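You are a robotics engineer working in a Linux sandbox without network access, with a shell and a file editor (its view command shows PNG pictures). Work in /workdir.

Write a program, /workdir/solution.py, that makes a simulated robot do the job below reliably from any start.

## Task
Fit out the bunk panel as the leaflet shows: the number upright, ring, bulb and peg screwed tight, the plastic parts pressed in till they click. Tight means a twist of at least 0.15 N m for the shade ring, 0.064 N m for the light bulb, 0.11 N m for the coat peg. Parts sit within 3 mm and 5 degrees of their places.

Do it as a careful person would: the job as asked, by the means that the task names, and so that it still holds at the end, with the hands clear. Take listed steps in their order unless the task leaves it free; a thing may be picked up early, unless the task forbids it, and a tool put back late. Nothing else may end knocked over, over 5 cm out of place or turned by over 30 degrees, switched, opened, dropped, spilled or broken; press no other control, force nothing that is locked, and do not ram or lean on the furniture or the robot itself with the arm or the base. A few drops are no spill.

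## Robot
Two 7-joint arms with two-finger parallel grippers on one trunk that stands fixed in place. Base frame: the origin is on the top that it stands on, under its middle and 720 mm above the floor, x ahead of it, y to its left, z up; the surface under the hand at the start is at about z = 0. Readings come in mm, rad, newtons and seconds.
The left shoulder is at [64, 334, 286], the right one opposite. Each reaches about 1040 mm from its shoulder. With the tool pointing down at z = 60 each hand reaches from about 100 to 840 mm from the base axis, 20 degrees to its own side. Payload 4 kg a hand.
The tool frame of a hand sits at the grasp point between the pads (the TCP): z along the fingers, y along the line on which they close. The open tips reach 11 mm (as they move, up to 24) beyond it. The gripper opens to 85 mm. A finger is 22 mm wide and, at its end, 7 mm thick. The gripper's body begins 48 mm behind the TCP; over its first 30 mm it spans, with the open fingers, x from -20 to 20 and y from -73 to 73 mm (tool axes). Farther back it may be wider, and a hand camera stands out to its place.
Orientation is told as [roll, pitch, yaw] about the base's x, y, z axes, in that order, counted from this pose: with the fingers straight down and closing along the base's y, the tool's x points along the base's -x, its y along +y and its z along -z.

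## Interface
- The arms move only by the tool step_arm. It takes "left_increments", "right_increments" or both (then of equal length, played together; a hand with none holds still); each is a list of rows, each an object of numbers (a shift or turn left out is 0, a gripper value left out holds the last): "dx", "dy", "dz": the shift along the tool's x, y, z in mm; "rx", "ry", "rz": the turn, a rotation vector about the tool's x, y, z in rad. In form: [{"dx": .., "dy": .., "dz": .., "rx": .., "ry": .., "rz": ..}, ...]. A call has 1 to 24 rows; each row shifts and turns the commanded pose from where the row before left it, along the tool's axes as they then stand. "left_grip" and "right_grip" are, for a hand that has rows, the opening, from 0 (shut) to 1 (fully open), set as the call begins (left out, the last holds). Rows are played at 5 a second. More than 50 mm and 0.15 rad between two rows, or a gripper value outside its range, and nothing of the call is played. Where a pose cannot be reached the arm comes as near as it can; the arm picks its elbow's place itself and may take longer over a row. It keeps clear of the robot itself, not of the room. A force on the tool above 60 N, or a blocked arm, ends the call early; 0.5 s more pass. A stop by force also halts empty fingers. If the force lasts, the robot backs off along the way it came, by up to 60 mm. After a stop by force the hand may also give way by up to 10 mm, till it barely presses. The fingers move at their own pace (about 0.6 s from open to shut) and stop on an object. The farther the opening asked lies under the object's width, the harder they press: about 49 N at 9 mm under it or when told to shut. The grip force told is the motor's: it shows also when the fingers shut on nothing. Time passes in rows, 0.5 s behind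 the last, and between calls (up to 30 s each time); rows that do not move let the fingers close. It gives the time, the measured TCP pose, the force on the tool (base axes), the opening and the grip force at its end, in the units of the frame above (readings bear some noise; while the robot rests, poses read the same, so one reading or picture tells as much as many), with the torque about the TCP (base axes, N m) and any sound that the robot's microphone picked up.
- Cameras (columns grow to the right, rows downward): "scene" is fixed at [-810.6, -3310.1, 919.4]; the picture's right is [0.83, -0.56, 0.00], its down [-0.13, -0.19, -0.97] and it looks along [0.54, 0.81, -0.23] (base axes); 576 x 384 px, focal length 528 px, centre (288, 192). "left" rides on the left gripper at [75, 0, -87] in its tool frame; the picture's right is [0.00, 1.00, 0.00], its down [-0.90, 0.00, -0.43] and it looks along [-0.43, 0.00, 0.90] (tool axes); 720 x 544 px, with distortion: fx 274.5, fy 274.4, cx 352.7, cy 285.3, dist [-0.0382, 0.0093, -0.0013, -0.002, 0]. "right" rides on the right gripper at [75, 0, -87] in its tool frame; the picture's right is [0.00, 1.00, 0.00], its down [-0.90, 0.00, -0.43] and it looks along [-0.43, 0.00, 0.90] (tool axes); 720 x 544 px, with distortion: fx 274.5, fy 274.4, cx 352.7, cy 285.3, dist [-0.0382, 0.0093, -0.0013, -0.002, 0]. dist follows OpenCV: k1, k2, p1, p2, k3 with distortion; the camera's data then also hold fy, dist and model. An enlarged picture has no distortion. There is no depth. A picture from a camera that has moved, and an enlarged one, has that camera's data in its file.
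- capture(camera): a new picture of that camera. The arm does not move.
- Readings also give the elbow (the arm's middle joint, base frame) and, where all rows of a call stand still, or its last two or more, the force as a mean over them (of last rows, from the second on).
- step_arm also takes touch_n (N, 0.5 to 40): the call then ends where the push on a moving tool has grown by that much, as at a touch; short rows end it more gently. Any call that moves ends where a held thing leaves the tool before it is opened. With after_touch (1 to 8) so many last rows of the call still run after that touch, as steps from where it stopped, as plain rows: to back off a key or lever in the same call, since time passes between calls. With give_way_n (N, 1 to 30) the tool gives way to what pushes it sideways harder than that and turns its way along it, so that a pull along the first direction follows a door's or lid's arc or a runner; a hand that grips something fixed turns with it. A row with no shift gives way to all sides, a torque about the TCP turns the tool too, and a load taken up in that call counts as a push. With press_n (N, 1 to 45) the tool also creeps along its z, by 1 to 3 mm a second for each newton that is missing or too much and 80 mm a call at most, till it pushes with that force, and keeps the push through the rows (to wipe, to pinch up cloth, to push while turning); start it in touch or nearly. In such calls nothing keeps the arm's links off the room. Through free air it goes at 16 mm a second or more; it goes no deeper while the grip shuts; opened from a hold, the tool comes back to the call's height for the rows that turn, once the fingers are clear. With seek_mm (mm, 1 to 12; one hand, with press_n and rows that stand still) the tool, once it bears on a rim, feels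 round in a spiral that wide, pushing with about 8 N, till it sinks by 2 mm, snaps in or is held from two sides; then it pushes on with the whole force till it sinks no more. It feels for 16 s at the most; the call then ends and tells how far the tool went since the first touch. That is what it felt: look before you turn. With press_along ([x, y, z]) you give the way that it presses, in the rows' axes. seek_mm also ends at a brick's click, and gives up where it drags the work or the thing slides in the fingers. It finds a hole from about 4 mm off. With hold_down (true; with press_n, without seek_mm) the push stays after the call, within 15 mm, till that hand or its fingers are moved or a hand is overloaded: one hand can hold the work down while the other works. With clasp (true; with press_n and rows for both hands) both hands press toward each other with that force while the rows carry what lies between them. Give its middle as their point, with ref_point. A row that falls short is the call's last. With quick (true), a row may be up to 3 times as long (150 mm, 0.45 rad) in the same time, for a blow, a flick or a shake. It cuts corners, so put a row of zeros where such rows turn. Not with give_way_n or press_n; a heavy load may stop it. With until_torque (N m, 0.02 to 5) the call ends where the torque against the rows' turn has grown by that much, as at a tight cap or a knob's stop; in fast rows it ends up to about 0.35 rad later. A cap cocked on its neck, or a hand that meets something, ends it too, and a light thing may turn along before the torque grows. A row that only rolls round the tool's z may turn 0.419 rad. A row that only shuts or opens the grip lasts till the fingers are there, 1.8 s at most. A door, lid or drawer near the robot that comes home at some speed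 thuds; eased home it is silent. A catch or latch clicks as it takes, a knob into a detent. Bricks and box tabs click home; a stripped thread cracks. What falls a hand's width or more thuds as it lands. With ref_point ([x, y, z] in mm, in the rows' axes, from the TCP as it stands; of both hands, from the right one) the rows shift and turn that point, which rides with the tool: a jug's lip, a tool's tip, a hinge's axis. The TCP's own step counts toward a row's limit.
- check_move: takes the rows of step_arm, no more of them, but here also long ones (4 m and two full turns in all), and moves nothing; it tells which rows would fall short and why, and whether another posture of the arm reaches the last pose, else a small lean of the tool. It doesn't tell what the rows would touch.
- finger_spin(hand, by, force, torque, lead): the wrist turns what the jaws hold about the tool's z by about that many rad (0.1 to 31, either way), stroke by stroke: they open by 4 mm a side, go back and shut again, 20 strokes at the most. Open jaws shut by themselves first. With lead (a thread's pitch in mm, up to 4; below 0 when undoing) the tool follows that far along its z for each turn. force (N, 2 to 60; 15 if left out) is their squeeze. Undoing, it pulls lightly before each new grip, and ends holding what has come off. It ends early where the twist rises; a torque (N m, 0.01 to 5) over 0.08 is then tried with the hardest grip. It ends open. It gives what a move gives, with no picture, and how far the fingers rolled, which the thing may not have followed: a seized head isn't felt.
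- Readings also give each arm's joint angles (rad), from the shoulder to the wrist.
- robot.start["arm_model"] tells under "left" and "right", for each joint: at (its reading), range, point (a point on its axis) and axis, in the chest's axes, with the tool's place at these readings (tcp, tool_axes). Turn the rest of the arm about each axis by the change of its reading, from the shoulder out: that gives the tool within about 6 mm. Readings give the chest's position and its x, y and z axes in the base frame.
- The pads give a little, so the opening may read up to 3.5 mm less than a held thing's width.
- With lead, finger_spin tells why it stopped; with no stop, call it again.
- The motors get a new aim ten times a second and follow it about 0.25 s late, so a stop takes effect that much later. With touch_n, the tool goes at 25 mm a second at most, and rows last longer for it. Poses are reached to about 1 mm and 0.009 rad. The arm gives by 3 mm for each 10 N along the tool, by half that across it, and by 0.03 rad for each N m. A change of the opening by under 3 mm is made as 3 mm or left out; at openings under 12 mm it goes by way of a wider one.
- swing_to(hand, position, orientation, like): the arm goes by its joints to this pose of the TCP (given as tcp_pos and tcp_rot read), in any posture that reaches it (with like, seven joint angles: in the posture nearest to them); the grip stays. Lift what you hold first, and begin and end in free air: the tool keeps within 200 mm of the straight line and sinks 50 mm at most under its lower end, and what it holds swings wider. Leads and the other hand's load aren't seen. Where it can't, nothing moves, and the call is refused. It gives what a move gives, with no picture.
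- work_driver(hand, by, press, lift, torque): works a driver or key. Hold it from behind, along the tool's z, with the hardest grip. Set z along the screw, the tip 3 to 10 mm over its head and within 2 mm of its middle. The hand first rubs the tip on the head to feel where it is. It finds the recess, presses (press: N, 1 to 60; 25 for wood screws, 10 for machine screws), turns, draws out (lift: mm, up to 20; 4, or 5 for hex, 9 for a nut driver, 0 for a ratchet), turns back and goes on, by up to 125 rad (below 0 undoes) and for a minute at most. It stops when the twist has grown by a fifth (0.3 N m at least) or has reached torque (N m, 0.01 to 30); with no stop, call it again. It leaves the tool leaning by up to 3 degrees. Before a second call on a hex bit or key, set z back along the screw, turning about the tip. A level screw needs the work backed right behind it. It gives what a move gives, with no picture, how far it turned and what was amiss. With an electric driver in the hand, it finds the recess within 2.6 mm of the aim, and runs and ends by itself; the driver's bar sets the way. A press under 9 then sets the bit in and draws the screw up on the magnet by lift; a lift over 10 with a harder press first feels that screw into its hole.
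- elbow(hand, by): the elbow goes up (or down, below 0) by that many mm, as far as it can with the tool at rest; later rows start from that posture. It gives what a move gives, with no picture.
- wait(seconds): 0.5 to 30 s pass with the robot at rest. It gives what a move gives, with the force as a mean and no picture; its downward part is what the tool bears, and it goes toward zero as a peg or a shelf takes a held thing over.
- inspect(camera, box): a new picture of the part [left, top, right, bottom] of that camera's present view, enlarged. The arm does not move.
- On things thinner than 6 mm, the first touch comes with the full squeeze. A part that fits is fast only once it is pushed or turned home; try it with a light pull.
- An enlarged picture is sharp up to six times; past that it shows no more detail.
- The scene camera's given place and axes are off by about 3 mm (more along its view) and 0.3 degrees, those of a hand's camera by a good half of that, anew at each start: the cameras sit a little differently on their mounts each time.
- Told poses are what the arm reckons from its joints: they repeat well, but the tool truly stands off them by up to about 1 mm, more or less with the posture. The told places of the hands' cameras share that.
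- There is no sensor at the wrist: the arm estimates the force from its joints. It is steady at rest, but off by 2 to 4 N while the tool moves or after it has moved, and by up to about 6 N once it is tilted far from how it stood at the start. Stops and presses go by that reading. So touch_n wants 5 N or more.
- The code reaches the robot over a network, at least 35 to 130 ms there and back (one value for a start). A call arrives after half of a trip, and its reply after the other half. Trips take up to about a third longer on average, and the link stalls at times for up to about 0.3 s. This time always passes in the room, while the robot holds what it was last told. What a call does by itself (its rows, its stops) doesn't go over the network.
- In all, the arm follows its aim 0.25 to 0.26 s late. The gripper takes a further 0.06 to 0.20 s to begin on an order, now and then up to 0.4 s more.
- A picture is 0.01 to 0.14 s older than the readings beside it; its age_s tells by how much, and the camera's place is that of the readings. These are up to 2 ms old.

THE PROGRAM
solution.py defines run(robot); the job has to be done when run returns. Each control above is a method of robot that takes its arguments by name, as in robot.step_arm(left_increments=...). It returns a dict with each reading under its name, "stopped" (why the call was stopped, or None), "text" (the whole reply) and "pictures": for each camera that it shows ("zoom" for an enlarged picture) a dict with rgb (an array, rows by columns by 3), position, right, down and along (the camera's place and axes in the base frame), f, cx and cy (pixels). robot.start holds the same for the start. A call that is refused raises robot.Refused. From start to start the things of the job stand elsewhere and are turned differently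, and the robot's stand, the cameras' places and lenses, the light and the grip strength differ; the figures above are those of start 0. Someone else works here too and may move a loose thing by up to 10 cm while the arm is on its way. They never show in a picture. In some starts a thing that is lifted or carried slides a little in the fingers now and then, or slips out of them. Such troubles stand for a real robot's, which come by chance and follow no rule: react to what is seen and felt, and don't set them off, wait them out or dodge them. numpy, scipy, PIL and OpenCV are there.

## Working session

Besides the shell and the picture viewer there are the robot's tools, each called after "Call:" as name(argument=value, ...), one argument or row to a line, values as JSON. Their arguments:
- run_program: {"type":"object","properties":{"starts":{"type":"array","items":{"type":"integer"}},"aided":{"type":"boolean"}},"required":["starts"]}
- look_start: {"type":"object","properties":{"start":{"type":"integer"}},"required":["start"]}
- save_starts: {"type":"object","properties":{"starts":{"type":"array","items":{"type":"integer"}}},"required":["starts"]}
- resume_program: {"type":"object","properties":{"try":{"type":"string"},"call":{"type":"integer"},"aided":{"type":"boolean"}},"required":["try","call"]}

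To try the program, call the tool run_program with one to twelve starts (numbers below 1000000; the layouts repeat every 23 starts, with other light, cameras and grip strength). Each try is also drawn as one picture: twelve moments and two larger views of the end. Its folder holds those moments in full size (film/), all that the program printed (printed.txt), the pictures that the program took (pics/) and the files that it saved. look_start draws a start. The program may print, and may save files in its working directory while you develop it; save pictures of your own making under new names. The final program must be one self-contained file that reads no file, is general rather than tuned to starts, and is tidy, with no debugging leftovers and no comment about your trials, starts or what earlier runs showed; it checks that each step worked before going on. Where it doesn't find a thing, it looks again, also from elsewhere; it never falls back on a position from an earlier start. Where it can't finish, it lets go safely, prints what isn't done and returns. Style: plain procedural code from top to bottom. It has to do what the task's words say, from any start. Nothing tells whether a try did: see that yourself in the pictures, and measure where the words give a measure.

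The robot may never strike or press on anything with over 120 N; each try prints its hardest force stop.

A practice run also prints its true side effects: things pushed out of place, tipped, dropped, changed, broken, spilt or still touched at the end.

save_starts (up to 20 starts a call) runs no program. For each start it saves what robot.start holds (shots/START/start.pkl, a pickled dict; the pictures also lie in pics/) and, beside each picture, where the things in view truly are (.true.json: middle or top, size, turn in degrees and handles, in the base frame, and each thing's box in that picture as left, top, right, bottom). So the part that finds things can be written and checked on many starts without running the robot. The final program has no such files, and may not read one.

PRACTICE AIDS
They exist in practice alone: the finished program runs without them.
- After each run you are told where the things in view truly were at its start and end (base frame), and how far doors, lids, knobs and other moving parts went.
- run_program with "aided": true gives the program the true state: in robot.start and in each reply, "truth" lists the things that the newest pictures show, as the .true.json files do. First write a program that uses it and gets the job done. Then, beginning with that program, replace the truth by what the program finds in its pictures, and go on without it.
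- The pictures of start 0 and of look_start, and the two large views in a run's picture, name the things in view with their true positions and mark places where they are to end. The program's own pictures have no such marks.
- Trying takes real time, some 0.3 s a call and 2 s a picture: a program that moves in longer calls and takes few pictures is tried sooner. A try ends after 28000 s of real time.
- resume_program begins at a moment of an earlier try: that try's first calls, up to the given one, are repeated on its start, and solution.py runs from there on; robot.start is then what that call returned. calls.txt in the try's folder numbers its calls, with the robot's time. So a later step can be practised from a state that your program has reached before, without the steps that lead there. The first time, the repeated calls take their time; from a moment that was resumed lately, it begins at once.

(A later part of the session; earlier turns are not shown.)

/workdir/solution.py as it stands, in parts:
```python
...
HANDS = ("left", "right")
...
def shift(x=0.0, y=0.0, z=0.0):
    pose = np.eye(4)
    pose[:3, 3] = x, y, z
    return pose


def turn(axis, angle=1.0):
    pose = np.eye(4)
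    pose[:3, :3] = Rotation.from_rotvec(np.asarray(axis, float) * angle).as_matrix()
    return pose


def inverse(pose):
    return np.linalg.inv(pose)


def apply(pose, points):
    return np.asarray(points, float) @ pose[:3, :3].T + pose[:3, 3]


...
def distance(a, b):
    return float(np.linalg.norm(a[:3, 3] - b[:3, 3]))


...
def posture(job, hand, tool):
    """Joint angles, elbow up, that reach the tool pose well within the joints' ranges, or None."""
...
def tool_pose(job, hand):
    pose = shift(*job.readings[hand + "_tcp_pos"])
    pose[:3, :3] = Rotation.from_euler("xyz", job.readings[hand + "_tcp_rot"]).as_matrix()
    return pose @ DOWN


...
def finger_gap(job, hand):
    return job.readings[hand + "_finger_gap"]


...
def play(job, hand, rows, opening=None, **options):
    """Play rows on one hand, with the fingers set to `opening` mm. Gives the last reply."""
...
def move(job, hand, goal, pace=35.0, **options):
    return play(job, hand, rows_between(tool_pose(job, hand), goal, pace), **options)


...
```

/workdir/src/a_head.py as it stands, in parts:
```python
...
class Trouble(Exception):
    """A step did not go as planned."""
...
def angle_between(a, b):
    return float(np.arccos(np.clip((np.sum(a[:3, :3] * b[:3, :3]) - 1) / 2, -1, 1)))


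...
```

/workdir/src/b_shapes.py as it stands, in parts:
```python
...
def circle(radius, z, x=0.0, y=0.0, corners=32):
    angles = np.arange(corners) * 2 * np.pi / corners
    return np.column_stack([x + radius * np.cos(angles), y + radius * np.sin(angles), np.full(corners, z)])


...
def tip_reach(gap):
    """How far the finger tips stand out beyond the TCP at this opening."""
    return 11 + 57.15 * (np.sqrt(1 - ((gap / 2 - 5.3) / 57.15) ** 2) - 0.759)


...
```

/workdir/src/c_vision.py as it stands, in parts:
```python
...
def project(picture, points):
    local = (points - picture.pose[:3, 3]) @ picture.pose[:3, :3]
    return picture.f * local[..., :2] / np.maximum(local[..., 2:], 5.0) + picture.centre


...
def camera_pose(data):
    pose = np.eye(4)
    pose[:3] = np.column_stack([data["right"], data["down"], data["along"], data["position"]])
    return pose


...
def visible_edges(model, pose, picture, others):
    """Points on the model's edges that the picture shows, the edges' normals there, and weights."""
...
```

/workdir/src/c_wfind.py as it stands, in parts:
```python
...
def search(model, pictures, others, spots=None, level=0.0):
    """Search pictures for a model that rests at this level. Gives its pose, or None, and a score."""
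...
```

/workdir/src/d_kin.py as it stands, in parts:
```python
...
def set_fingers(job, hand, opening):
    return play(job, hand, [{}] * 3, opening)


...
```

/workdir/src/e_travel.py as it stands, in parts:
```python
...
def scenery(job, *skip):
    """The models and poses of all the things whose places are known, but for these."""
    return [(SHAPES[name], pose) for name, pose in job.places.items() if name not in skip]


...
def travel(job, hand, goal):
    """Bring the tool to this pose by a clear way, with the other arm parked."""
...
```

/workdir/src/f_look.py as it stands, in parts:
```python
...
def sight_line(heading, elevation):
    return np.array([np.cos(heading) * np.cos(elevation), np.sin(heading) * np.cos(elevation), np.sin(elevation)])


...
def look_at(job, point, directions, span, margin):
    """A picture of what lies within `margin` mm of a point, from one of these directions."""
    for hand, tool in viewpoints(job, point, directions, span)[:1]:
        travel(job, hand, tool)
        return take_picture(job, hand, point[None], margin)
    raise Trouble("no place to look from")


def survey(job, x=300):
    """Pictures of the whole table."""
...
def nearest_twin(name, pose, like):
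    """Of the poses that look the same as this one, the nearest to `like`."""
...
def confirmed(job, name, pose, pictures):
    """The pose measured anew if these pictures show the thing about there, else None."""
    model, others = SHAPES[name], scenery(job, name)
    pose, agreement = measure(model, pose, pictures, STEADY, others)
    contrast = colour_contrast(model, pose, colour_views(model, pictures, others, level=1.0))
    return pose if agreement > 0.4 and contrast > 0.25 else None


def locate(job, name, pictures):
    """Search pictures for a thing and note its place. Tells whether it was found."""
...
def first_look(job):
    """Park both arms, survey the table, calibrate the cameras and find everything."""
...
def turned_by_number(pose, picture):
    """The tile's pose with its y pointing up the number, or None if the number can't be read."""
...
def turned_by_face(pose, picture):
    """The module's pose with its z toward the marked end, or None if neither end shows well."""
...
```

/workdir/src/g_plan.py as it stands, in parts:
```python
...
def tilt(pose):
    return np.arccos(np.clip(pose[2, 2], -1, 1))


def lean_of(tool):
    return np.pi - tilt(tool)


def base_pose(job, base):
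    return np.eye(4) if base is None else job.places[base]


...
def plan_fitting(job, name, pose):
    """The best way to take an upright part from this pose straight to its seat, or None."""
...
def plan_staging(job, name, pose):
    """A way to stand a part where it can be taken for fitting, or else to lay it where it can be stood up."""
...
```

View /workdir/start0/pics/000_left.png

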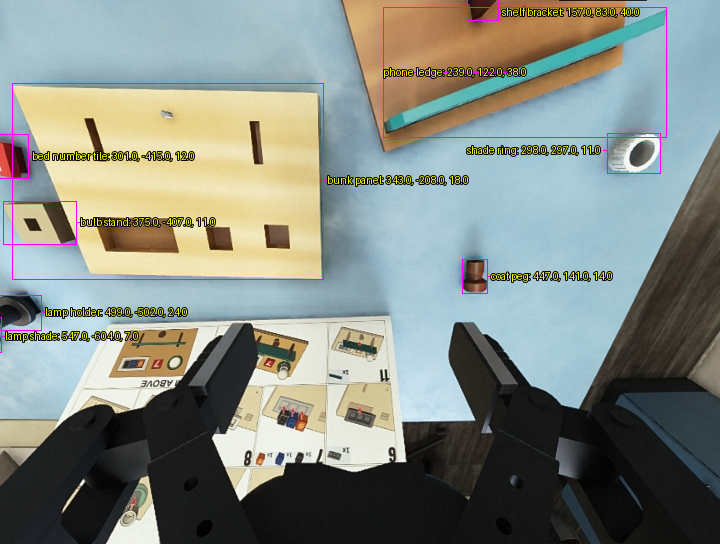

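```bash
cd /workdir; ls dev runs v; cat dev/tv.py; cat dev/t_plan.py; head -c 3000 summ.txt; cat dev/mont.py
```

```text
dev:
base.py
e1.py
e2.py
e3.py
e4.py
e5.py
mont.py
rect.py
t_col.py
t_dbg.py
t_face.py
t_find.py
t_fit.py
t_map.py
t_mask.py
t_mast.py
t_plan.py
t_tri.py
tv.py

runs:
003_start0
004_start0
005_start0
006_start7
007_start23
007_start24
008_start25
008_start27
008_start29
008_start30
008_start33
008_start35
008_start36
008_start38
008_start41
008_start42
008_start44
008_start45

v:
a.png
b.png
m0.png
m1.png
sc.png
"""offline helpers"""
import sys,json,glob,pickle,os,time
src=''.join(open(f).read() for f in sorted(glob.glob('/workdir/src/*.py')))
exec(src)
MOUNT=np.eye(4); MOUNT[:3]=np.column_stack([[0,1,0],[-0.9026,0,-0.4305],[-0.4305,0,0.9026],[74.8,0,-87.6]])
def loadpic(f,gap=85.2,err=np.eye(4)):
    f=f[:-4] if f.endswith('.png') else f
    d=json.load(open(f+'.json')); rgb=cv2.imread(f+'.png')[:,:,::-1].astype(np.float32)
    if 'dist' in d:
        K=np.array([[d['f'],0,d['cx']-.5],[0,d['fy'],d['cy']-.5],[0,0,1]]); rgb=cv2.undistort(rgb,K,np.array(d['dist']))
    told=camera_pose(d)
    return SimpleNamespace(rgb=rgb,f=d['f'],told=told,centre=np.array([d['cx'],d['cy']])-.5,pose=told@err,tool=told@inverse(MOUNT),gripper=gripper_solids(gap),colours=None)
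def overlay(pic,items,s=1,grip=False,others=()):
    im=cv2.resize(pic.rgb[:,:,::-1].astype(np.uint8),None,fx=s,fy=s,interpolation=cv2.INTER_CUBIC)
    for m,T in items:
        P,n,w=visible_edges(m,T,pic,others)
        for p,ww in zip(project(pic,apply(T,P)),w):
            cv2.circle(im,tuple((((p+.5)*s-.5)*8).round().astype(int).tolist()),6,(255,0,255) if ww==1 else (0,255,255),-1,cv2.LINE_AA,3)
    if grip:
        for b in pic.gripper:
            cv2.polylines(im,[cv2.convexHull((project(pic,apply(pic.tool,b.points))*s).astype(np.int32))],True,(0,255,0),1)
    return im
def grid(ims,cols,out='/workdir/v/a.png',w=None):
    if w: ims=[cv2.resize(i,(w,int(w*i.shape[0]/i.shape[1])),interpolation=cv2.INTER_AREA) for i in ims]
    H=max(i.shape[0] for i in ims);W=max(i.shape[1] for i in ims)
    ims=[np.pad(i,((0,H-i.shape[0]),(0,W-i.shape[1]),(0,0))) for i in ims]
    while len(ims)%cols: ims.append(ims[0]*0)
    cv2.imwrite(out,np.vstack([np.hstack(ims[i:i+cols]) for i in range(0,len(ims),cols)]))
def P(x,y,yaw,z=0): return shift(x,y,z)@turn(Z,np.radians(yaw))
def fmt(T):
    e=Rotation.from_matrix(T[:3,:3]).as_euler('xyz',degrees=True); return '(%.1f %.1f %.1f | %.1f %.1f %.1f)'%(*T[:3,3],*e)
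TRUE={}
for s in range(23):
    TRUE[s]={}
    for c in ['scene','left','right']:
        for t in json.load(open(f'/workdir/shots/{s}/pics/000_{c}.true.json'))['things']: TRUE[s][t['name']]=t
NAMES={'panel':'bunk panel','leaflet':'leaflet','block':'slotted block','stand':'bulb stand','holder':'lamp holder','shade':'lamp shade','ring':'shade ring','bulb':'light bulb','frame':'module frame','orange module':'touch switch module','blue module':'wide port module','black module':'slim port module','cover':'cover plate','peg':'coat peg','tile':'bed number tile','ledge':'phone ledge'}
def survey_sets():
    out={}
    for d in sorted(glob.glob('/workdir/runs/00[78]_start*')):
        s=int(d.split('start')[1]); out[s]=sorted(glob.glob(d+'/pics/*_zoom.png'))
    return out
exec(open('/workdir/dev/tv.py').read())
sets=survey_sets()
def mkjob(s):
    st=pickle.load(open(f'/workdir/shots/{s%23}/start.pkl','rb'))
    job=SimpleNamespace(robot=None,readings=dict(st),arms=st['arm_model'],chest=np.array(st['chest position']),mount={h:MOUNT for h in HANDS},held=None,camera_error={h:np.eye(4) for h in HANDS})
    return job
if __name__=='__main__':
  for s in map(int,sys.argv[1:]):
    job=mkjob(s); job.places=pickle.load(open(f'/tmp/found{s}.pkl','rb'))
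    pics=[loadpic(f) for f in sets[s]]
    for p in pics: p.colours=colour_masks(p)
    job.spots=free_spots(pics)
    ok=[locate(job,k,pics) for k in IN_BLOCK]
    out=[]; t0=time.time()
    for k in SEATS:
        t1=time.time(); o=k[:6]+':'
        if k in MODULES and s%2: job.places[k]=job.places[k]@END_FOR_END
        if k=='shade': job.places[k]=shift(*job.places[k][:2,3])
        for it in range(4):
            pl=plan_fitting(job,k,job.places[k])
            if pl: o+=pl.hand[0].upper()+'%.0f'%pl.cost; break
            pl=plan_staging(job,k,job.places[k])
            if pl is None: o+='FAIL'; break
            g=base_pose(job,pl.base)@pl.seat
            o+='%s%.0f/%.0f%s>'%(pl.hand[0],np.degrees(lean_of(job.places[k]@pl.grip)),np.degrees(lean_of(g@pl.grip)),'' if tilt(g)<.1 else '!')
            job.places[k]=g
        job.places[k]=job.places['panel']@SEATS[k].poses[0]
        if time.time()-t1>3: o+='(%.0fs)'%(time.time()-t1)
        out.append(o)
    print(s,len(job.spots),all(ok),'%.0fs'%(time.time()-t0),' '.join(out),flush=True)
bed number tile
   0 [301.0, -415.0, 12.0] [36.0, 36.0, 23.0] -104.0 0 [0.0, 23.0] 
   1 [322.0, -297.0, 12.0] [36.0, 36.0, 23.0] 59.0 0 [0.0, 23.0] 
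   3 [323.0, -195.0, 12.0] [36.0, 36.0, 23.0] 21.0 0 [0.0, 23.0] 
   4 [298.0, -188.0, 12.0] [36.0, 36.0, 23.0] 177.0 0 [0.0, 23.0] 
   5 [343.0, -306.0, 12.0] [36.0, 36.0, 23.0] -65.0 0 [0.0, 23.0] 
   6 [59.0, -167.0, 12.0] [36.0, 36.0, 23.0] -92.0 0 [0.0, 23.0] 
   7 [265.0, -193.0, 12.0] [36.0, 36.0, 23.0] -75.0 0 [0.0, 23.0] 
   8 [347.0, -193.0, 12.0] [36.0, 36.0, 23.0] -131.0 0 [0.0, 23.0] 
   9 [391.0, -232.0, 12.0] [36.0, 36.0, 23.0] -7.0 0 [0.0, 23.0] 
   10 [125.0, -593.0, 12.0] [36.0, 36.0, 23.0] 19.0 0 [0.0, 23.0] 
   11 [507.0, -37.0, 12.0] [36.0, 36.0, 23.0] 109.0 0 [0.0, 23.0] 
   12 [327.0, -570.0, 12.0] [36.0, 36.0, 23.0] 48.0 0 [0.0, 23.0] 
   13 [212.0, -677.0, 12.0] [36.0, 36.0, 23.0] 176.0 0 [0.0, 23.0] 
   14 [379.0, -517.0, 12.0] [36.0, 36.0, 23.0] -122.0 0 [0.0, 23.0] 
   15 [479.0, -332.0, 12.0] [36.0, 36.0, 23.0] 52.0 0 [0.0, 23.0] 
   16 [459.0, -223.0, 12.0] [36.0, 36.0, 23.0] -31.0 0 [0.0, 23.0] 
   17 [322.0, -308.0, 12.0] [36.0, 36.0, 23.0] 149.0 0 [0.0, 23.0] 
   18 [340.0, -299.0, 12.0] [36.0, 36.0, 23.0] -123.0 0 [0.0, 23.0] 
   19 [286.0, -120.0, 12.0] [36.0, 36.0, 23.0] -129.0 0 [0.0, 23.0] 
   20 [232.0, -490.0, 12.0] [36.0, 36.0, 23.0] -172.0 0 [0.0, 23.0] 
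   21 [383.0, -269.0, 12.0] [36.0, 36.0, 23.0] -163.0 0 [0.0, 23.0] 
   22 [496.0, -255.0, 12.0] [36.0, 36.0, 23.0] 126.0 0 [0.0, 23.0] 
bulb stand
   0 [375.0, -407.0, 11.0] [48.0, 48.0, 22.0] -90.0 0 [0.0, 22.0] 
   2 [375.0, -107.0, 11.0] [48.0, 48.0, 22.0] -90.0 0 [0.0, 22.0] 
   3 [375.0, -7.0, 11.0] [48.0, 48.0, 22.0] -90.0 0 [0.0, 22.0] 
   5 [375.0, -7.0, 11.0] [48.0, 48.0, 22.0] -90.0 0 [0.0, 22.0] 
   6 [375.0, -307.0, 11.0] [48.0, 48.0, 22.0] -90.0 0 [0.0, 22.0] 
   7 [375.0, -7.0, 11.0] [48.0, 48.0, 22.0] -90.0 0 [0.0, 22.0] 
   8 [375.0, -107.0, 11.0] [48.0, 48.0, 22.0] -90.0 0 [0.0, 22.0] 
   9 [375.0, -7.0, 11.0] [48.0, 48.0, 22.0] -90.0 0 [0.0, 22.0] 
   11 [375.0, -7.0, 11.0] [48.0, 48.0, 22.0] -90.0 0 [0.0, 22.0] 
   13 [394.0, -412.0, 11.0] [48.0, 48.0, 22.0] -104.0 0 [0.0, 22.0] 
   14 [375.0, -207.0, 11.0] [48.0, 48.0, 22.0] -90.0 0 [0.0, 22.0] 
   15 [375.0, -307.0, 11.0] [48.0, 48.0, 22.0] -90.0 0 [0.0, 22.0] 
   17 [375.0, -107.0, 11.0] [48.0, 48.0, 22.0] -90.0 0 [0.0, 22.0] 
   18 [255.0, -13.0, 11.0] [48.0, 48.0, 22.0] -110.0 0 [0.0, 22.0] 
   19 [381.0, -115.0, 11.0] [48.0, 48.0, 22.0] -76.0 0 [0.0, 22.0] 
   20 [375.0, -207.0, 11.0] [48.0, 48.0, 22.0] -90.0 0 [0.0, 22.0] 
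   21 [375.0, -107.0, 11.0] [48.0, 48.0, 22.0] -90.0 0 [0.0, 22.0] 
   22 [348.0, -113.0, 11.0] [48.0, 48.0, 22.0] -55.0 0 [0.0, 22.0] 
bunk panel
   0 [343.0, -208.0, 18.0] [300.0, 200.0, 36.0] -92.0 0 [0.0, 36.0] 
   1 [300.0, 202.0, 18.0] [300.0, 200.0, 36.0] 96.0 0 [0.0, 36.0] 
   2 [241.0, 107.0, 18.0] [300.0, 200.0, 36.0] -21.0 0 [0.0, 36.0] 
   3 [295.0, 200.0, 18.0] [300.0, 200.0, 36.0] -90.0 0 [0.0, 36.0import cv2,numpy as np,sys,os
def mont(files,out,cols=3,w=560,flip=False):
    ims=[]
    for f in files:
        im=cv2.imread(f)
        if im is None: continue
        if flip: im=im[::-1,::-1].copy()
        s=min(w/im.shape[1],w*0.76/im.shape[0])
        im=cv2.resize(im,None,fx=s,fy=s,interpolation=cv2.INTER_AREA if s<1 else cv2.INTER_CUBIC)
        c=np.zeros((int(w*0.76)+1,w+1,3),np.uint8); c[:im.shape[0],:im.shape[1]]=im
        cv2.putText(c,os.path.basename(f)[:-4],(4,16),0,0.55,(255,0,255),2)
        ims.append(c)
    while len(ims)%cols: ims.append(ims[0]*0)
    cv2.imwrite(out,np.vstack([np.hstack(ims[i:i+cols]) for i in range(0,len(ims),cols)]))
if __name__=='__main__':
    mont(sys.argv[5:],sys.argv[1],int(sys.argv[2]),int(sys.argv[3]),sys.argv[4]=='1')
```

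```bash
cd /workdir; ls runs/004_start0 runs/004_start0/pics runs/001* runs/002* runs/003* | head -120; cat shots/0/pics/*left*.true.json 2>/dev/null | head -c 2500; ls shots/0 shots/0/pics
```

```text
runs/003_start0:
calls.txt
film
film.png
leaf0.json
leaf0.png
leaf1.json
leaf1.png
leaf2.json
leaf2.png
leaf3.json
leaf3.png
leaf4.json
leaf4.png
leaf5.json
leaf5.png
pics
printed.txt
solution.py

runs/004_start0:
block_s.json
block_s.png
block_t.json
block_t.png
blue_t.json
blue_t.png
bulb_t.json
bulb_t.png
calls.txt
cover_s.json
cover_s.png
cover_t.json
cover_t.png
film
film.png
frame_s.json
frame_s.png
frame_t.json
frame_t.png
holder_t.json
holder_t.png
orange_t.json
orange_t.png
panel_t.json
panel_t.png
peg_s2.json
peg_s2.png
peg_s3.json
peg_s3.png
peg_t.json
peg_t.png
pics
printed.txt
ring_s.json
ring_s.png
ring_t.json
ring_t.png
shade_t.json
shade_t.png
solution.py
stand_t.json
stand_t.png
tile_s.json
tile_s.png
tile_t.json
tile_t.png

runs/004_start0/pics:
000_left.json
000_left.png
000_right.json
000_right.png
000_scene.json
000_scene.png
003_zoom.json
003_zoom.png
007_zoom.json
007_zoom.png
010_zoom.json
010_zoom.png
013_zoom.json
013_zoom.png
016_zoom.json
016_zoom.png
019_zoom.json
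019_zoom.png
023_zoom.json
023_zoom.png
026_zoom.json
026_zoom.png
029_zoom.json
029_zoom.png
032_zoom.json
032_zoom.png
035_zoom.json
035_zoom.png
038_zoom.json
038_zoom.png
042_zoom.json
042_zoom.png
045_zoom.json
045_zoom.png
048_zoom.json
048_zoom.png
050_zoom.json
050_zoom.png
053_zoom.json
053_zoom.png
056_zoom.json
056_zoom.png
059_zoom.json
059_zoom.png
063_zoom.json
063_zoom.png
{"time_s": 0.0, "things": [{"name": "bunk panel", "centre": [343.0, -208.0, 18.0], "size": [300.0, 200.0, 36.0], "yaw": -92.0, "tilt": 0, "foot_top_z": [0.0, 36.0], "box": [12, 83, 323, 279]}, {"name": "lamp shade", "centre": [547.0, -604.0, 7.0], "size": [57.0, 57.0, 13.0], "yaw": 98.0, "tilt": 0, "foot_top_z": [0.0, 13.0], "box": [-26, 317, 1, 352]}, {"name": "shelf bracket", "centre": [131.0, 159.0, 40.0], "size": [9.0, 64.0, 71.0], "yaw": -71.0, "tilt": 0, "foot_top_z": [4.0, 75.0]}, {"name": "shelf bracket", "centre": [157.0, 83.0, 40.0], "size": [9.0, 64.0, 71.0], "yaw": -71.0, "tilt": 0, "foot_top_z": [4.0, 75.0], "box": [467, -1, 498, 20]}, {"name": "phone ledge", "centre": [239.0, 122.0, 38.0], "size": [230.0, 9.0, 68.0], "yaw": -71.0, "tilt": 0, "foot_top_z": [4.0, 72.0], "box": [383, 7, 666, 137]}, {"name": "lamp holder", "centre": [499.0, -502.0, 24.0], "size": [48.0, 48.0, 48.0], "yaw": -171.0, "tilt": 0, "foot_top_z": [0.0, 48.0], "box": [-22, 295, 41, 330]}, {"name": "shade ring", "centre": [298.0, 297.0, 11.0], "size": [35.0, 37.0, 22.0], "yaw": -37.0, "tilt": 0, "foot_top_z": [0.0, 22.0], "box": [607, 133, 660, 173]}, {"name": "light bulb", "centre": [55.0, -154.0, 18.0], "size": [45.0, 45.0, 76.0], "yaw": -164.0, "tilt": 71, "foot_top_z": [-20.0, 56.0]}, {"name": "module frame", "centre": [295.0, -553.0, 9.0], "size": [108.0, 54.0, 17.0], "yaw": -3.0, "tilt": 0, "foot_top_z":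 [0.0, 17.0]}, {"name": "touch switch module", "centre": [329.0, -698.0, 12.0], "size": [24.0, 32.0, 30.0], "yaw": -82.0, "tilt": 90, "foot_top_z": [0.0, 24.0]}, {"name": "wide port module", "centre": [406.0, -665.0, 12.0], "size": [24.0, 32.0, 30.0], "yaw": -70.0, "tilt": 90, "foot_top_z": [0.0, 24.0]}, {"name": "slim port module", "centre": [159.0, -398.0, 12.0], "size": [24.0, 32.0, 30.0], "yaw": -115.0, "tilt": 90, "foot_top_z": [0.0, 24.0]}, {"name": "cover plate", "centre": [130.0, -550.0, 6.0], "size": [114.0, 58.0, 12.0], "yaw": 103.0, "tilt": 0, "foot_top_z": [0.0, 12.0]}, {"name": "bed number tile", "centre": [301.0, -415.0, 12.0], "size": [36.0, 36.0, 23.0], "yaw": -104.0, "tilt": 0, "foot_top_z": [0.0, 23.0], "box": [-27, 134, 28, 178]}, {"name": "coat peg", "centre": [447.0, 141.0, 14.0], "size": [30.0, 30.0, 40.0], "yaw": -174.0, "tilt": 80, "foot_top_z": [-5.0, 32.0], "box": [462, 259, 487, 293]}, {"name": "bulb stand", "centre": [375.0, -407.0, 11.0], "size": [48.0, 48.0, 22.0], "yaw": -90.0, "tilt": 0, "foot_top_z": [0.0, 22.0], "box": [3, 201, 76, 24shots/0:
pics
start.pkl

shots/0/pics:
000_left.json
000_left.png
000_left.true.json
000_right.json
000_right.png
000_right.true.json
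000_scene.json
000_scene.png
000_scene.true.jsonls: cannot access 'runs/001*': No such file or directory
ls: cannot access 'runs/002*': No such file or directory
```

```bash
cd /workdir; python3 dev/mont.py v/a.png 2 720 1 runs/003_start0/leaf{0,1,2,3}.png; python3 dev/mont.py v/b.png 2 720 1 runs/003_start0/leaf{4,5}.png
```

```text
(no output)
```

View /workdir/v/a.png

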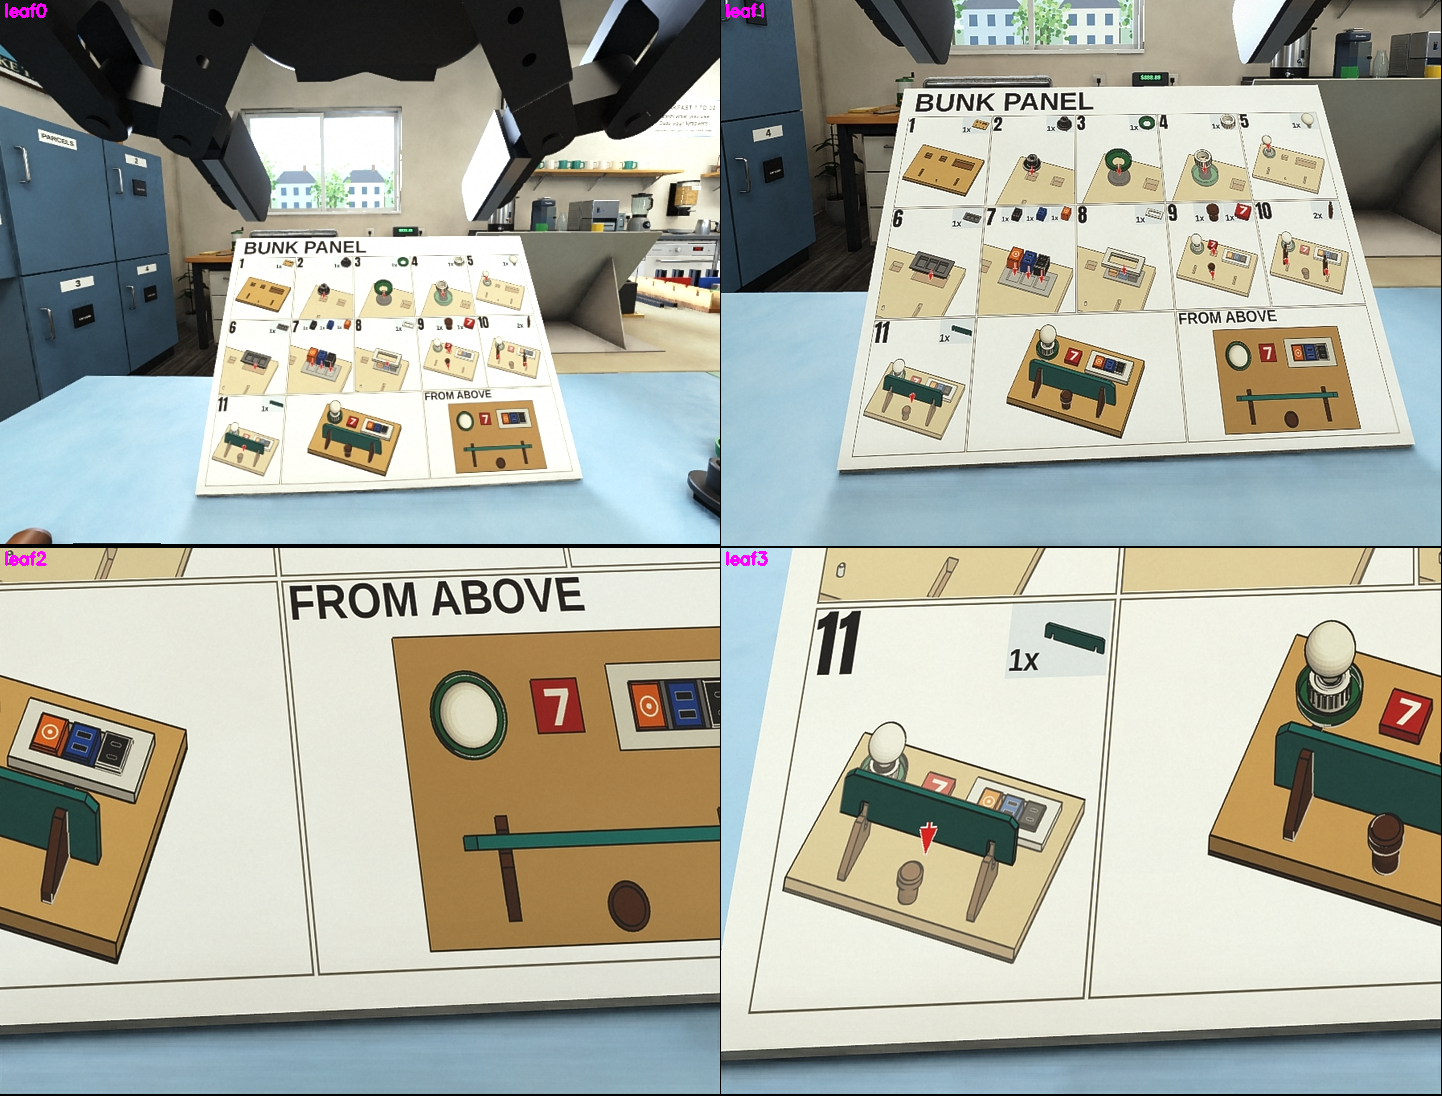

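```bash
cd /workdir; cat > src/h_handle.py <<'EOF'


# ---------------------------------------------------------------- finding a part again

def level_at(job, point):
    """The height of the top on which a loose part at this point lies."""
    for base, half, top in (("panel", (150, 100), PANEL_TOP), ("block", (122, 72), 18.0)):
        if base in job.places and np.all(np.abs(apply(inverse(job.places[base]), point)[:2]) < half):
            return top
    return 0.0


def seen_again(job, name, picture):
    """Measure a thing near its known place. Tells whether it is still there."""
    model, old = SHAPES[name], job.places[name]
    middle = apply(old, model.middle)
    if name in IN_BLOCK and tilt(old) < 0.1:
        pose = confirmed(job, name, old, [picture])
    else:
        pose, score = search(model, [picture], scenery(job, name), [middle[:2]], level_at(job, middle))
        pose = pose if score > FOUND else None
    if pose is not None:
        job.places[name] = nearest_twin(name, pose, old)
    return pose is not None


def find_again(job, name, near):
    """Look for a thing round a point, and failing that all over the table."""
    job.places.pop(name, None)
    job.read.discard(name)
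    directions = [Z] + [sight_line(heading, 1.15) for heading in np.arange(8) * np.pi / 4]
    pictures = []
    if near is not None:
        pictures.append(look_at(job, near * [1, 1, 0], directions, 300, 170))
    for x in (300, 230, 370, None):
        if pictures and locate(job, name, pictures):
            return
        if x is not None:
            pictures = survey(job, x)
    raise Trouble(f"the {name} was not found")


def read_face(job, name):
    """Look at an end of a module to learn which one is its face."""
    pose = job.places[name]
    heading = np.arctan2(pose[1, 2], pose[0, 2])
    directions = [sight_line(heading + aside + back, elevation) for elevation in (0.85, 1.0)
                  for aside in (0, 0.4, -0.4) for back in (0, np.pi)]
    picture = look_at(job, apply(pose, 15 * Z), directions, 200, 45)
    if not seen_again(job, name, picture):
        find_again(job, name, pose[:3, 3])
    elif (turned := turned_by_face(job.places[name], picture)) is not None:
        job.places[name] = turned
        job.read.add(name)


# ---------------------------------------------------------------- taking a part

def approach(job, name):
    """Bring a hand before a part, ready to take it. Gives the plan."""
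    for _ in range(7):
        if name not in job.places:
            find_again(job, name, None)
        pose = job.places[name]
        if name in MODULES and name not in job.read and abs(pose[2, 2]) < 0.5:
            read_face(job, name)
            continue
        plan = plan_fitting(job, name, pose) or plan_staging(job, name, pose)
        if plan is None:
            raise Trouble(f"no way to take the {name}")
        travel(job, plan.hand, pose @ plan.grip @ shift(z=-APPROACH))
        picture = take_picture(job, plan.hand, apply(pose, SHAPES[name].corners), 20)
        if not seen_again(job, name, picture):
            find_again(job, name, pose[:3, 3])
            continue
        if tilt(job.places[name]) < 0.1 and name == "tile":
            turned = turned_by_number(job.places[name], picture)
            if turned is None:
                raise Trouble("the number could not be read")
            job.places[name] = turned
        if abs(job.places[name][2, 2]) > 0.9 and name in MODULES:
            job.places[name] = turned_by_face(job.places[name], picture)
        if name == "holder" and tilt(job.places[name]) < 0.1:
            job.places[name] = shift(*job.places[name][:3, 3]) @ shift(*-pose[:3, 3]) @ pose
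        if distance(pose, job.places[name]) < 8 and angle_between(pose, job.places[name]) < 0.2:
            return plan
    raise Trouble(f"the {name} could not be lined up")


def back_off(job, hand, length=APPROACH):
    go(job, hand, tool_pose(job, hand) @ shift(z=-length), pace=15)


def holding(job):
    return job.held is not None and abs(finger_gap(job, job.held.hand) - job.held.width) < 2.0


def take(job, name, plan):
    """Close the fingers on a part and lift it."""
    hand, pose = plan.hand, job.places[name]
    tool = pose @ plan.grip
    move(job, hand, tool @ shift(z=5 - APPROACH), opening=plan.opening)
    stopped = move(job, hand, tool, pace=5, touch_n=9)["stopped"]
    if not stopped:
        set_fingers(job, hand, plan.width - (6 if name == "bulb" else 12))
    if stopped or abs(finger_gap(job, hand) - plan.width) > 3.5:
        set_fingers(job, hand, plan.opening)
        go(job, hand, tool @ shift(z=-APPROACH), pace=15)
        raise Trouble(f"the fingers missed the {name}")
    job.held = SimpleNamespace(name=name, hand=hand, width=finger_gap(job, hand), origin=job.places.pop(name),
                               grip=inverse(pose) @ tool_pose(job, hand))
    go(job, hand, shift(z=35) @ tool, pace=8)


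# ---------------------------------------------------------------- placing a part

IN_FINGERS = np.array([3, 0.5, 2.5, 0.02, 0.1, 0.02])


def held_pose(job):
    return tool_pose(job, job.held.hand) @ inverse(job.held.grip)


def measure_held(job, picture):
    """Measure how the held part sits in the fingers."""
    held, tool = job.held, tool_pose(job, job.held.hand)
    yaws = np.radians(np.arange(-45, 45, 10)) if held.name == "holder" else [0]
    spread = IN_FINGERS + [0, 0, 0, 0, 0, 0.1 * (held.name == "holder")]
    pose, agreement = max((measure(SHAPES[held.name], held_pose(job) @ turn(Z, yaw), [picture], spread, scenery(job),
                                   axes=tool, reach=6.0) for yaw in yaws), key=lambda entry: entry[1])
    if agreement < 0.3:
        raise Trouble(f"the {held.name} was not seen in the fingers")
    held.grip = inverse(pose) @ tool


def measure_base(job, base, picture):
    """Measure the panel or the stand beneath the held part."""
    others = scenery(job, base) + [(SHAPES[job.held.name], held_pose(job))]
    pose, agreement = measure(SHAPES[base], job.places[base], [picture], np.array([2, 2, 0.3, 0.001, 0.001, 0.008]),
                              others)
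    if agreement < 0.3:
        raise Trouble(f"the {base} was not seen")
    for name in job.fitted if base == "panel" else ():
        job.places[name] = pose @ inverse(job.places[base]) @ job.places[name]
    job.places[base] = pose


def line_up(job, base, seats, height):
    """Hold the part this high over one of its seats, as a picture shows both. Gives that seat's pose."""
    held = job.held

    def tool_for(seat):
        return shift(z=height) @ base_pose(job, base) @ seat @ held.grip

    seat = seats[0]
    for _ in range(4):
        travel(job, held.hand, tool_for(seat))
        if not holding(job):
            raise Trouble(f"the {held.name} slipped out")
        corners = SHAPES[held.name].corners
        picture = take_picture(job, held.hand, np.vstack([apply(held_pose(job), corners),
                                                          apply(base_pose(job, base) @ seat, corners)]), 35)
        measure_held(job, picture)
        if base is not None:
            measure_base(job, base, picture)
        here = tool_pose(job, held.hand)
        seat = min(seats, key=lambda seat: angle_between(here, tool_for(seat))
                   + 10 * (posture(job, held.hand, tool_for(seat)) is None))
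        if distance(here, tool_for(seat)) < 4 and angle_between(here, tool_for(seat)) < 0.08:
            go(job, held.hand, tool_for(seat))
            return base_pose(job, base) @ seat
    raise Trouble(f"the {held.name} could not be lined up")


def let_go(job, spare):
    """Open the fingers, note where the part is left, and back off."""
    held = job.held
    job.places[held.name], job.held = held_pose(job), None
    set_fingers(job, held.hand, held.width + spare)
    back_off(job, held.hand)


def set_down(job, plan):
    """Stand or lay the held part where the plan says."""
    held = job.held
    goal = line_up(job, plan.base, [plan.seat], 28 if plan.base else 12)
    move(job, held.hand, shift(z=-1.0) @ goal @ held.grip, pace=2.5, touch_n=6)
    if distance(held_pose(job), goal) > 4:
        go(job, held.hand, shift(z=30) @ tool_pose(job, held.hand), pace=8)
        raise Trouble(f"the {held.name} met something")
    let_go(job, 18)
    job.places[held.name] = goal
EOF
cat > src/i_fit.py <<'EOF'


# ---------------------------------------------------------------- fitting

THREADS = {"ring": (3.0, 0.2), "bulb": (2.5, 0.085), "peg": (1.5, 0.15)}


def press(job, hand, force, rows=6, **options):
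    """Push straight down with this force."""
    along = tool_pose(job, hand)[:3, :3].T @ -Z
    return play(job, hand, [{}] * rows, press_n=force, press_along=along.tolist(), **options)


def height_over(job, goal):
    return held_pose(job)[2, 3] - goal[2, 3]


def enter(job, goal, depth):
    """Lower the held part into its seat, down to `depth` above its goal or till it bears."""
    held = job.held
    move(job, held.hand, shift(z=depth) @ goal @ held.grip, pace=2, touch_n=8)


def press_on_top(job, hand, name, goal):
    top = SHAPES[name].corners[:, 2].max()
    gap = 40 if name in ("frame", "cover") else 0
    tool = tool_pose(job, hand)
    tool[:3, 3] = apply(goal, [0, 8 * (name in BRACKETS), top]) - tool[:3, 2] * tip_reach(gap)
    move(job, hand, shift(z=25) @ tool, opening=gap)
    set_fingers(job, hand, gap)
    move(job, hand, shift(z=-3) @ tool, pace=3, touch_n=8)
    press(job, hand, 45)
    press(job, hand, 6)
    go(job, hand, shift(z=50) @ tool, pace=15)


def seat_part(job, plan):
    held, seating = job.held, SEATS[job.held.name]
    name, hand = held.name, held.hand
    goal = line_up(job, "panel", [plan.seat, *seating.poses], seating.entry + 8)
    enter(job, goal, seating.short if seating.short else -1)
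    if name in THREADS:
        lead, torque = THREADS[name]
        press(job, hand, 6)
        for _ in range(3):
            reply = call(job, "finger_spin", hand=hand, by=20.0, force=20.0, torque=torque, lead=lead)
            if "twist" in reply["text"]:
                break
    elif name not in ("shade", "frame"):
        press(job, hand, 45)
        press(job, hand, 6)
    let_go(job, 9)
    if name not in THREADS and name != "shade":
        press_on_top(job, hand, name, goal)
    job.places[name] = goal
    job.fitted.append(name)


def fit(job, name):
    for _ in range(5):
        plan = approach(job, name)
        take(job, name, plan)
        if plan.base == "panel":
            return seat_part(job, plan)
        set_down(job, plan)


def begin(robot):
    job = SimpleNamespace(robot=robot, readings=dict(robot.start), arms=robot.start["arm_model"],
                          chest=np.array(robot.start["chest position"]), places={}, fitted=[], read=set(), spots=[],
                          held=None, camera_error={hand: np.eye(4) for hand in HANDS})
    job.mount = {hand: inverse(tool_pose(job, hand)) @ camera_pose(robot.start["pictures"][hand]) for hand in HANDS}
    return job


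def run(robot):
    job = begin(robot)
    first_look(job)
    for name in SEATS:
        fit(job, name)
EOF
cat > dev/log.py <<'EOF'


# ================= development only
import time as _time, traceback as _tb, pickle as _pickle, os as _os
_LOG=open('log.txt','w'); _N=[0]; _K=[0]; _T=[0.0]
def note(*a):
    print('[%d %.0f]'%(_N[0],_T[0]),*a,file=_LOG,flush=True)
def _fmt(T):
    if T is None: return 'None'
    e=Rotation.from_matrix(T[:3,:3]).as_euler('xyz',degrees=True); return '(%.1f %.1f %.1f | %.1f %.1f %.1f)'%(*T[:3,3],*e)
_call=call
def call(job,control,**k):
    _N[0]+=1
    hand=k.get('hand') or ('left' if 'left_increments' in k else 'right')
    opts={a:(round(b,3) if isinstance(b,float) else b) for a,b in k.items() if not a.endswith('increments') and a not in('hand','position','orientation','like','press_along')}
    try: r=_call(job,control,**k)
    except Exception as e:
        note('  REFUSED',control,opts,e); raise
    _T[0]=r['time']
    extra={a:b for a,b in r.items() if not a.startswith(('left','right','chest')) and a not in('text','time','pictures','stopped','truth') and b}
    rel=''
    if job.held is not None and 'panel' in job.places: rel=' part'+_fmt(inverse(job.places['panel'])@held_pose(job))
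    quiet=control=='swing_to' or not opts
    note('    .' if quiet and not r['stopped'] and not extra else '   ',control,hand[0],len(k.get(hand+'_increments',[])),opts,'->',r[hand+'_tcp_pos'],'F',r[hand+'_wrist_force'],'M',r[hand+'_torque'],'gap',r[hand+'_finger_gap'],r[hand+'_grip_force'],rel,r['stopped'] or '',extra or '')
    if control=='finger_spin' or 'seek_mm' in k or 'sound' in r['text'] or 'click' in r['text']:
        note('      TEXT',' | '.join(l for l in r['text'].split('\n') if not l.startswith(('left_','right_','chest','time'))))
    return r
_take_picture=take_picture
def take_picture(job,hand,*a,**k):
    _N[0]+=1; p=_take_picture(job,hand,*a,**k); p.n=_N[0]; note('    . picture',hand[0],'f %.0f'%p.f); return p
def _overlay(tag,pic,items,others=()):
    im=np.ascontiguousarray(pic.rgb[:,:,::-1].astype(np.uint8))
    for m,T in items:
        P,n,w=visible_edges(m,T,pic,[o for o in others if o[0] is not m or distance(o[1],T)>1])
        for p,ww in zip(project(pic,apply(T,P)),w):
            cv2.circle(im,tuple((p*8).round().astype(int).tolist()),5,(255,0,255) if ww==1 else (0,255,255),-1,cv2.LINE_AA,3)
    cv2.imwrite('o%03d_%s.jpg'%(pic.n,tag.replace(' ','_')),im,[1,88])
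_measure=measure; _LAST=[0]
def measure(*a,**k):
    r=_measure(*a,**k); _LAST[0]=max(_LAST[0],r[1]); return r
def _traced(name,after=None,before=None):
    f=globals()[name]
    def g(job,*a,**k):
        t=_time.process_time(); _LAST[0]=0
        b=before(job,*a) if before else None
        try: r=f(job,*a,**k)
        except Trouble as e:
            note(name,'TROUBLE',e); raise
        if after: note(name,after(job,r,b,*a),'cpu %.1f'%(_time.process_time()-t))
        return r
    globals()[name]=g
def _plan(job,r,b,name,pose):
    if r is None: return name+' None'
    g=base_pose(job,r.base)@r.seat
    return '%s %s cost %.1f open %.0f lean %.0f/%.0f base %s from %s to %s'%(name,r.hand,r.cost,r.opening,np.degrees(lean_of(pose@r.grip)),np.degrees(lean_of(g@r.grip)),r.base,_fmt(pose),_fmt(g))
_traced('plan_fitting',None)
_pf=plan_fitting
_traced('plan_staging',_plan)
def _seen(job,r,b,name,pic):
    _overlay('seen_'+name,pic,[(SHAPES[name],job.places[name])],scenery(job,name))
    return '%s %s agree %.2f %s -> %s'%(name,r,_LAST[0],_fmt(b),_fmt(job.places[name]))
_traced('seen_again',_seen,lambda job,name,pic:job.places[name])
def _held(job,r,b,pic):
    _overlay('held_'+job.held.name,pic,[(SHAPES[job.held.name],held_pose(job))],scenery(job))
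    return '%s agree %.2f change in tool %s'%(job.held.name,_LAST[0],_fmt(shift(*(inverse(job.held.grip)-inverse(b))[:3,3])@turn(Z,0)@_rot(inverse(job.held.grip)@b)))
def _rot(T):
    T=T.copy(); T[:3,3]=0; return T
_traced('measure_held',_held,lambda job,pic:job.held.grip)
def _base(job,r,b,base,pic):
    o=scenery(job)+[(SHAPES[job.held.name],held_pose(job))]
    _overlay('held_'+job.held.name,pic,[(SHAPES[job.held.name],held_pose(job)),(SHAPES[base],job.places[base])],o)
    return '%s agree %.2f change %s'%(base,_LAST[0],_fmt(inverse(b)@job.places[base]))
_traced('measure_base',_base,lambda job,base,pic:job.places[base])
_traced('approach',lambda job,r,b,name:_plan(job,r,b,name,job.places[name]))
_traced('find_again',lambda job,r,b,name,near:name+_fmt(job.places[name]))
_traced('first_look',lambda job,r,b:'\n'+'\n'.join('   %s %s'%(k,_fmt(v)) for k,v in job.places.items())+'\n'+str({h:_fmt(e) for h,e in job.camera_error.items()})+' missing %s'%[k for k in SHAPES if k not in job.places])
def _save(job,tag):
    d={k:v for k,v in vars(job).items() if k not in('robot','readings')}
    _pickle.dump(d,open('job_%03d_%s.pkl'%(_N[0],tag.replace(' ','_')),'wb'))
_fit=fit
def fit(job,name):
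    note('=====',name); _save(job,name); return _fit(job,name)
_run=run
def run(robot):
    try: _run(robot)
    except Exception: note(_tb.format_exc()); print(_tb.format_exc()[-600:])
EOF
cat > mk.sh <<'EOF'
#!/bin/bash
cd /workdir; cat src/*.py dev/log.py "$@" > solution.py; python3 -c "import solution"
EOF
chmod +x mk.sh; ./mk.sh
```

```text
(no output)
```

Call:
run_program(
  starts=[0,3],
)

```text
start 0: the program ran to its end; ended at 139 s after 52 calls; force stops 0; side effects: none; picture: runs/009_start0/film.png
truly, at the start (base frame, mm): bunk panel middle [343.0, -208.0, 18.0], turned -92.0 degrees; lamp shade middle [547.0, -604.0, 7.0], turned 98.0 degrees; shelf bracket middle [131.0, 159.0, 40.0], turned -71.0 degrees; shelf bracket middle [157.0, 83.0, 40.0], turned -71.0 degrees; phone ledge middle [239.0, 122.0, 38.0], turned -71.0 degrees; lamp holder middle [499.0, -502.0, 24.0], turned -171.0 degrees; shade ring middle [298.0, 297.0, 11.0], turned -37.0 degrees; light bulb middle [55.0, -154.0, 18.0], turned -164.0 degrees; module frame middle [295.0, -553.0, 9.0], turned -3.0 degrees; touch switch module middle [329.0, -698.0, 12.0], turned -82.0 degrees; wide port module middle [406.0, -665.0, 12.0], turned -70.0 degrees; slim port module middle [159.0, -398.0, 12.0], turned -115.0 degrees; cover plate middle [130.0, -550.0, 6.0], turned 103.0 degrees; bed number tile middle [301.0, -415.0, 12.0], turned -104.0 degrees; coat peg middle [447.0, 141.0, 14.0], turned -174.0 degrees; bulb stand middle [375.0, -407.0, 11.0], turned -90.0 degrees
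truly, at the end (base frame, mm): bunk panel middle [343.0, -208.0, 18.0], turned -92.0 degrees; lamp shade middle [547.0, -604.0, 7.0], turned 98.0 degrees; shelf bracket middle [131.0, 159.0, 40.0], turned -71.0 degrees; shelf bracket middle [157.0, 83.0, 40.0], turned -71.0 degrees; phone ledge middle [239.0, 122.0, 38.0], turned -71.0 degrees; lamp holder middle [494.0, -498.0, 24.0], turned -157.0 degrees; shade ring middle [298.0, 297.0, 11.0], turned -37.0 degrees; light bulb middle [55.0, -154.0, 18.0], turned -164.0 degrees; module frame middle [295.0, -553.0, 9.0], turned -3.0 degrees; touch switch module middle [329.0, -698.0, 12.0], turned -82.0 degrees; wide port module middle [406.0, -665.0, 12.0], turned -70.0 degrees; slim port module middle [159.0, -398.0, 12.0], turned -115.0 degrees; cover plate middle [130.0, -550.0, 6.0], turned 103.0 degrees; bed number tile middle [301.0, -415.0, 12.0], turned -104.0 degrees; coat peg middle [447.0, 141.0, 14.0], turned -174.0 degrees; bulb stand middle [375.0, -407.0, 11.0], turned -90.0 degrees
Traceback (most recent call last):
  File "solution.py", line 1575, in run
    try: _run(robot)
         ~~~~^^^^^^^
  File "solution.py", line 1490, in run
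    fit(job, name)
    ~~~^^^^^^^^^^^
  File "solution.py", line 1572, in fit
    note('=====',name); _save(job,name); return _fit(job,name)
                                                ~~~~^^^^^^^^^^
  File "solution.py", line 1472, in fit
    take(job, name, plan)
    ~~~~^^^^^^^^^^^^^^^^^
  File "solution.py", line 1327, in take
    raise Trouble(f"the fingers missed the {name}")
<run_path>.Trouble: the fingers missed the holder

start 3: the program ran to its end; ended at 233 s after 103 calls; force stops 0; side effects: bunk ring is still touched; picture: runs/009_start3/film.png
truly, at the start (base frame, mm): bunk panel middle [295.0, 200.0, 18.0], turned -90.0 degrees; lamp shade middle [406.0, -305.0, 7.0], turned -67.0 degrees; shelf bracket middle [194.0, 495.0, 40.0], turned -80.0 degrees; phone ledge middle [281.0, 521.0, 38.0], turned -80.0 degrees; lamp holder middle [501.0, -215.0, 24.0], turned 163.0 degrees; shade ring middle [517.0, 590.0, 11.0], turned -102.0 degrees; module frame middle [164.0, -27.0, 9.0], turned 59.0 degrees; touch switch module middle [256.0, 7.0, 12.0], turned 55.0 degrees; wide port module middle [561.0, -89.0, 12.0], turned -28.0 degrees; slim port module middle [303.0, -112.0, 12.0], turned -34.0 degrees; cover plate middle [97.0, -172.0, 6.0], turned 46.0 degrees; bed number tile middle [323.0, -195.0, 12.0], turned 21.0 degrees; coat peg middle [462.0, 461.0, 14.0], turned 164.0 degrees; bulb stand middle [375.0, -7.0, 11.0], turned -90.0 degrees; leaflet middle [571.0, 187.0, 133.0], turned -94.0 degrees; slotted block middle [232.0, 512.0, 9.0], turned -80.0 degrees
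truly, at the end (base frame, mm): bunk panel middle [295.0, 200.0, 18.0], turned -90.0 degrees; lamp shade middle [337.0, 294.0, 50.0], turned -14.0 degrees; shelf bracket middle [194.0, 495.0, 40.0], turned -80.0 degrees; phone ledge middle [281.0, 521.0, 38.0], turned -80.0 degrees; lamp holder middle [339.0, 296.0, 46.0], turned 133.0 degrees; shade ring middle [341.0, 298.0, 80.0], turned -126.0 degrees; module frame middle [164.0, -27.0, 9.0], turned 59.0 degrees; touch switch module middle [256.0, 7.0, 12.0], turned 55.0 degrees; wide port module middle [561.0, -89.0, 12.0], turned -28.0 degrees; slim port module middle [303.0, -112.0, 12.0], turned -34.0 degrees; cover plate middle [97.0, -172.0, 6.0], turned 46.0 degrees; bed number tile middle [323.0, -195.0, 12.0], turned 21.0 degrees; coat peg middle [462.0, 461.0, 14.0], turned 164.0 degrees; leaflet middle [571.0, 187.0, 133.0], turned -94.0 degrees; slotted block middle [232.0, 512.0, 9.0], turned -80.0 degrees; bulb stand middle [375.0, -7.0, 11.0], turned -90.0 degrees
^
  File "solution.py", line 1490, in run
    fit(job, name)
    ~~~^^^^^^^^^^^
  File "solution.py", line 1572, in fit
    note('=====',name); _save(job,name); return _fit(job,name)
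                                                ~~~~^^^^^^^^^^
  File "solution.py", line 1474, in fit
    return seat_part(job, plan)
  File "solution.py", line 1450, in seat_part
    goal = line_up(job, "panel", [plan.seat, *seating.poses], seating.entry + 8)
  File "solution.py", line 1390, in line_up
    raise Trouble(f"the {held.name} could not be lined up")
<run_path>.Trouble: the ring could not be lined up
```

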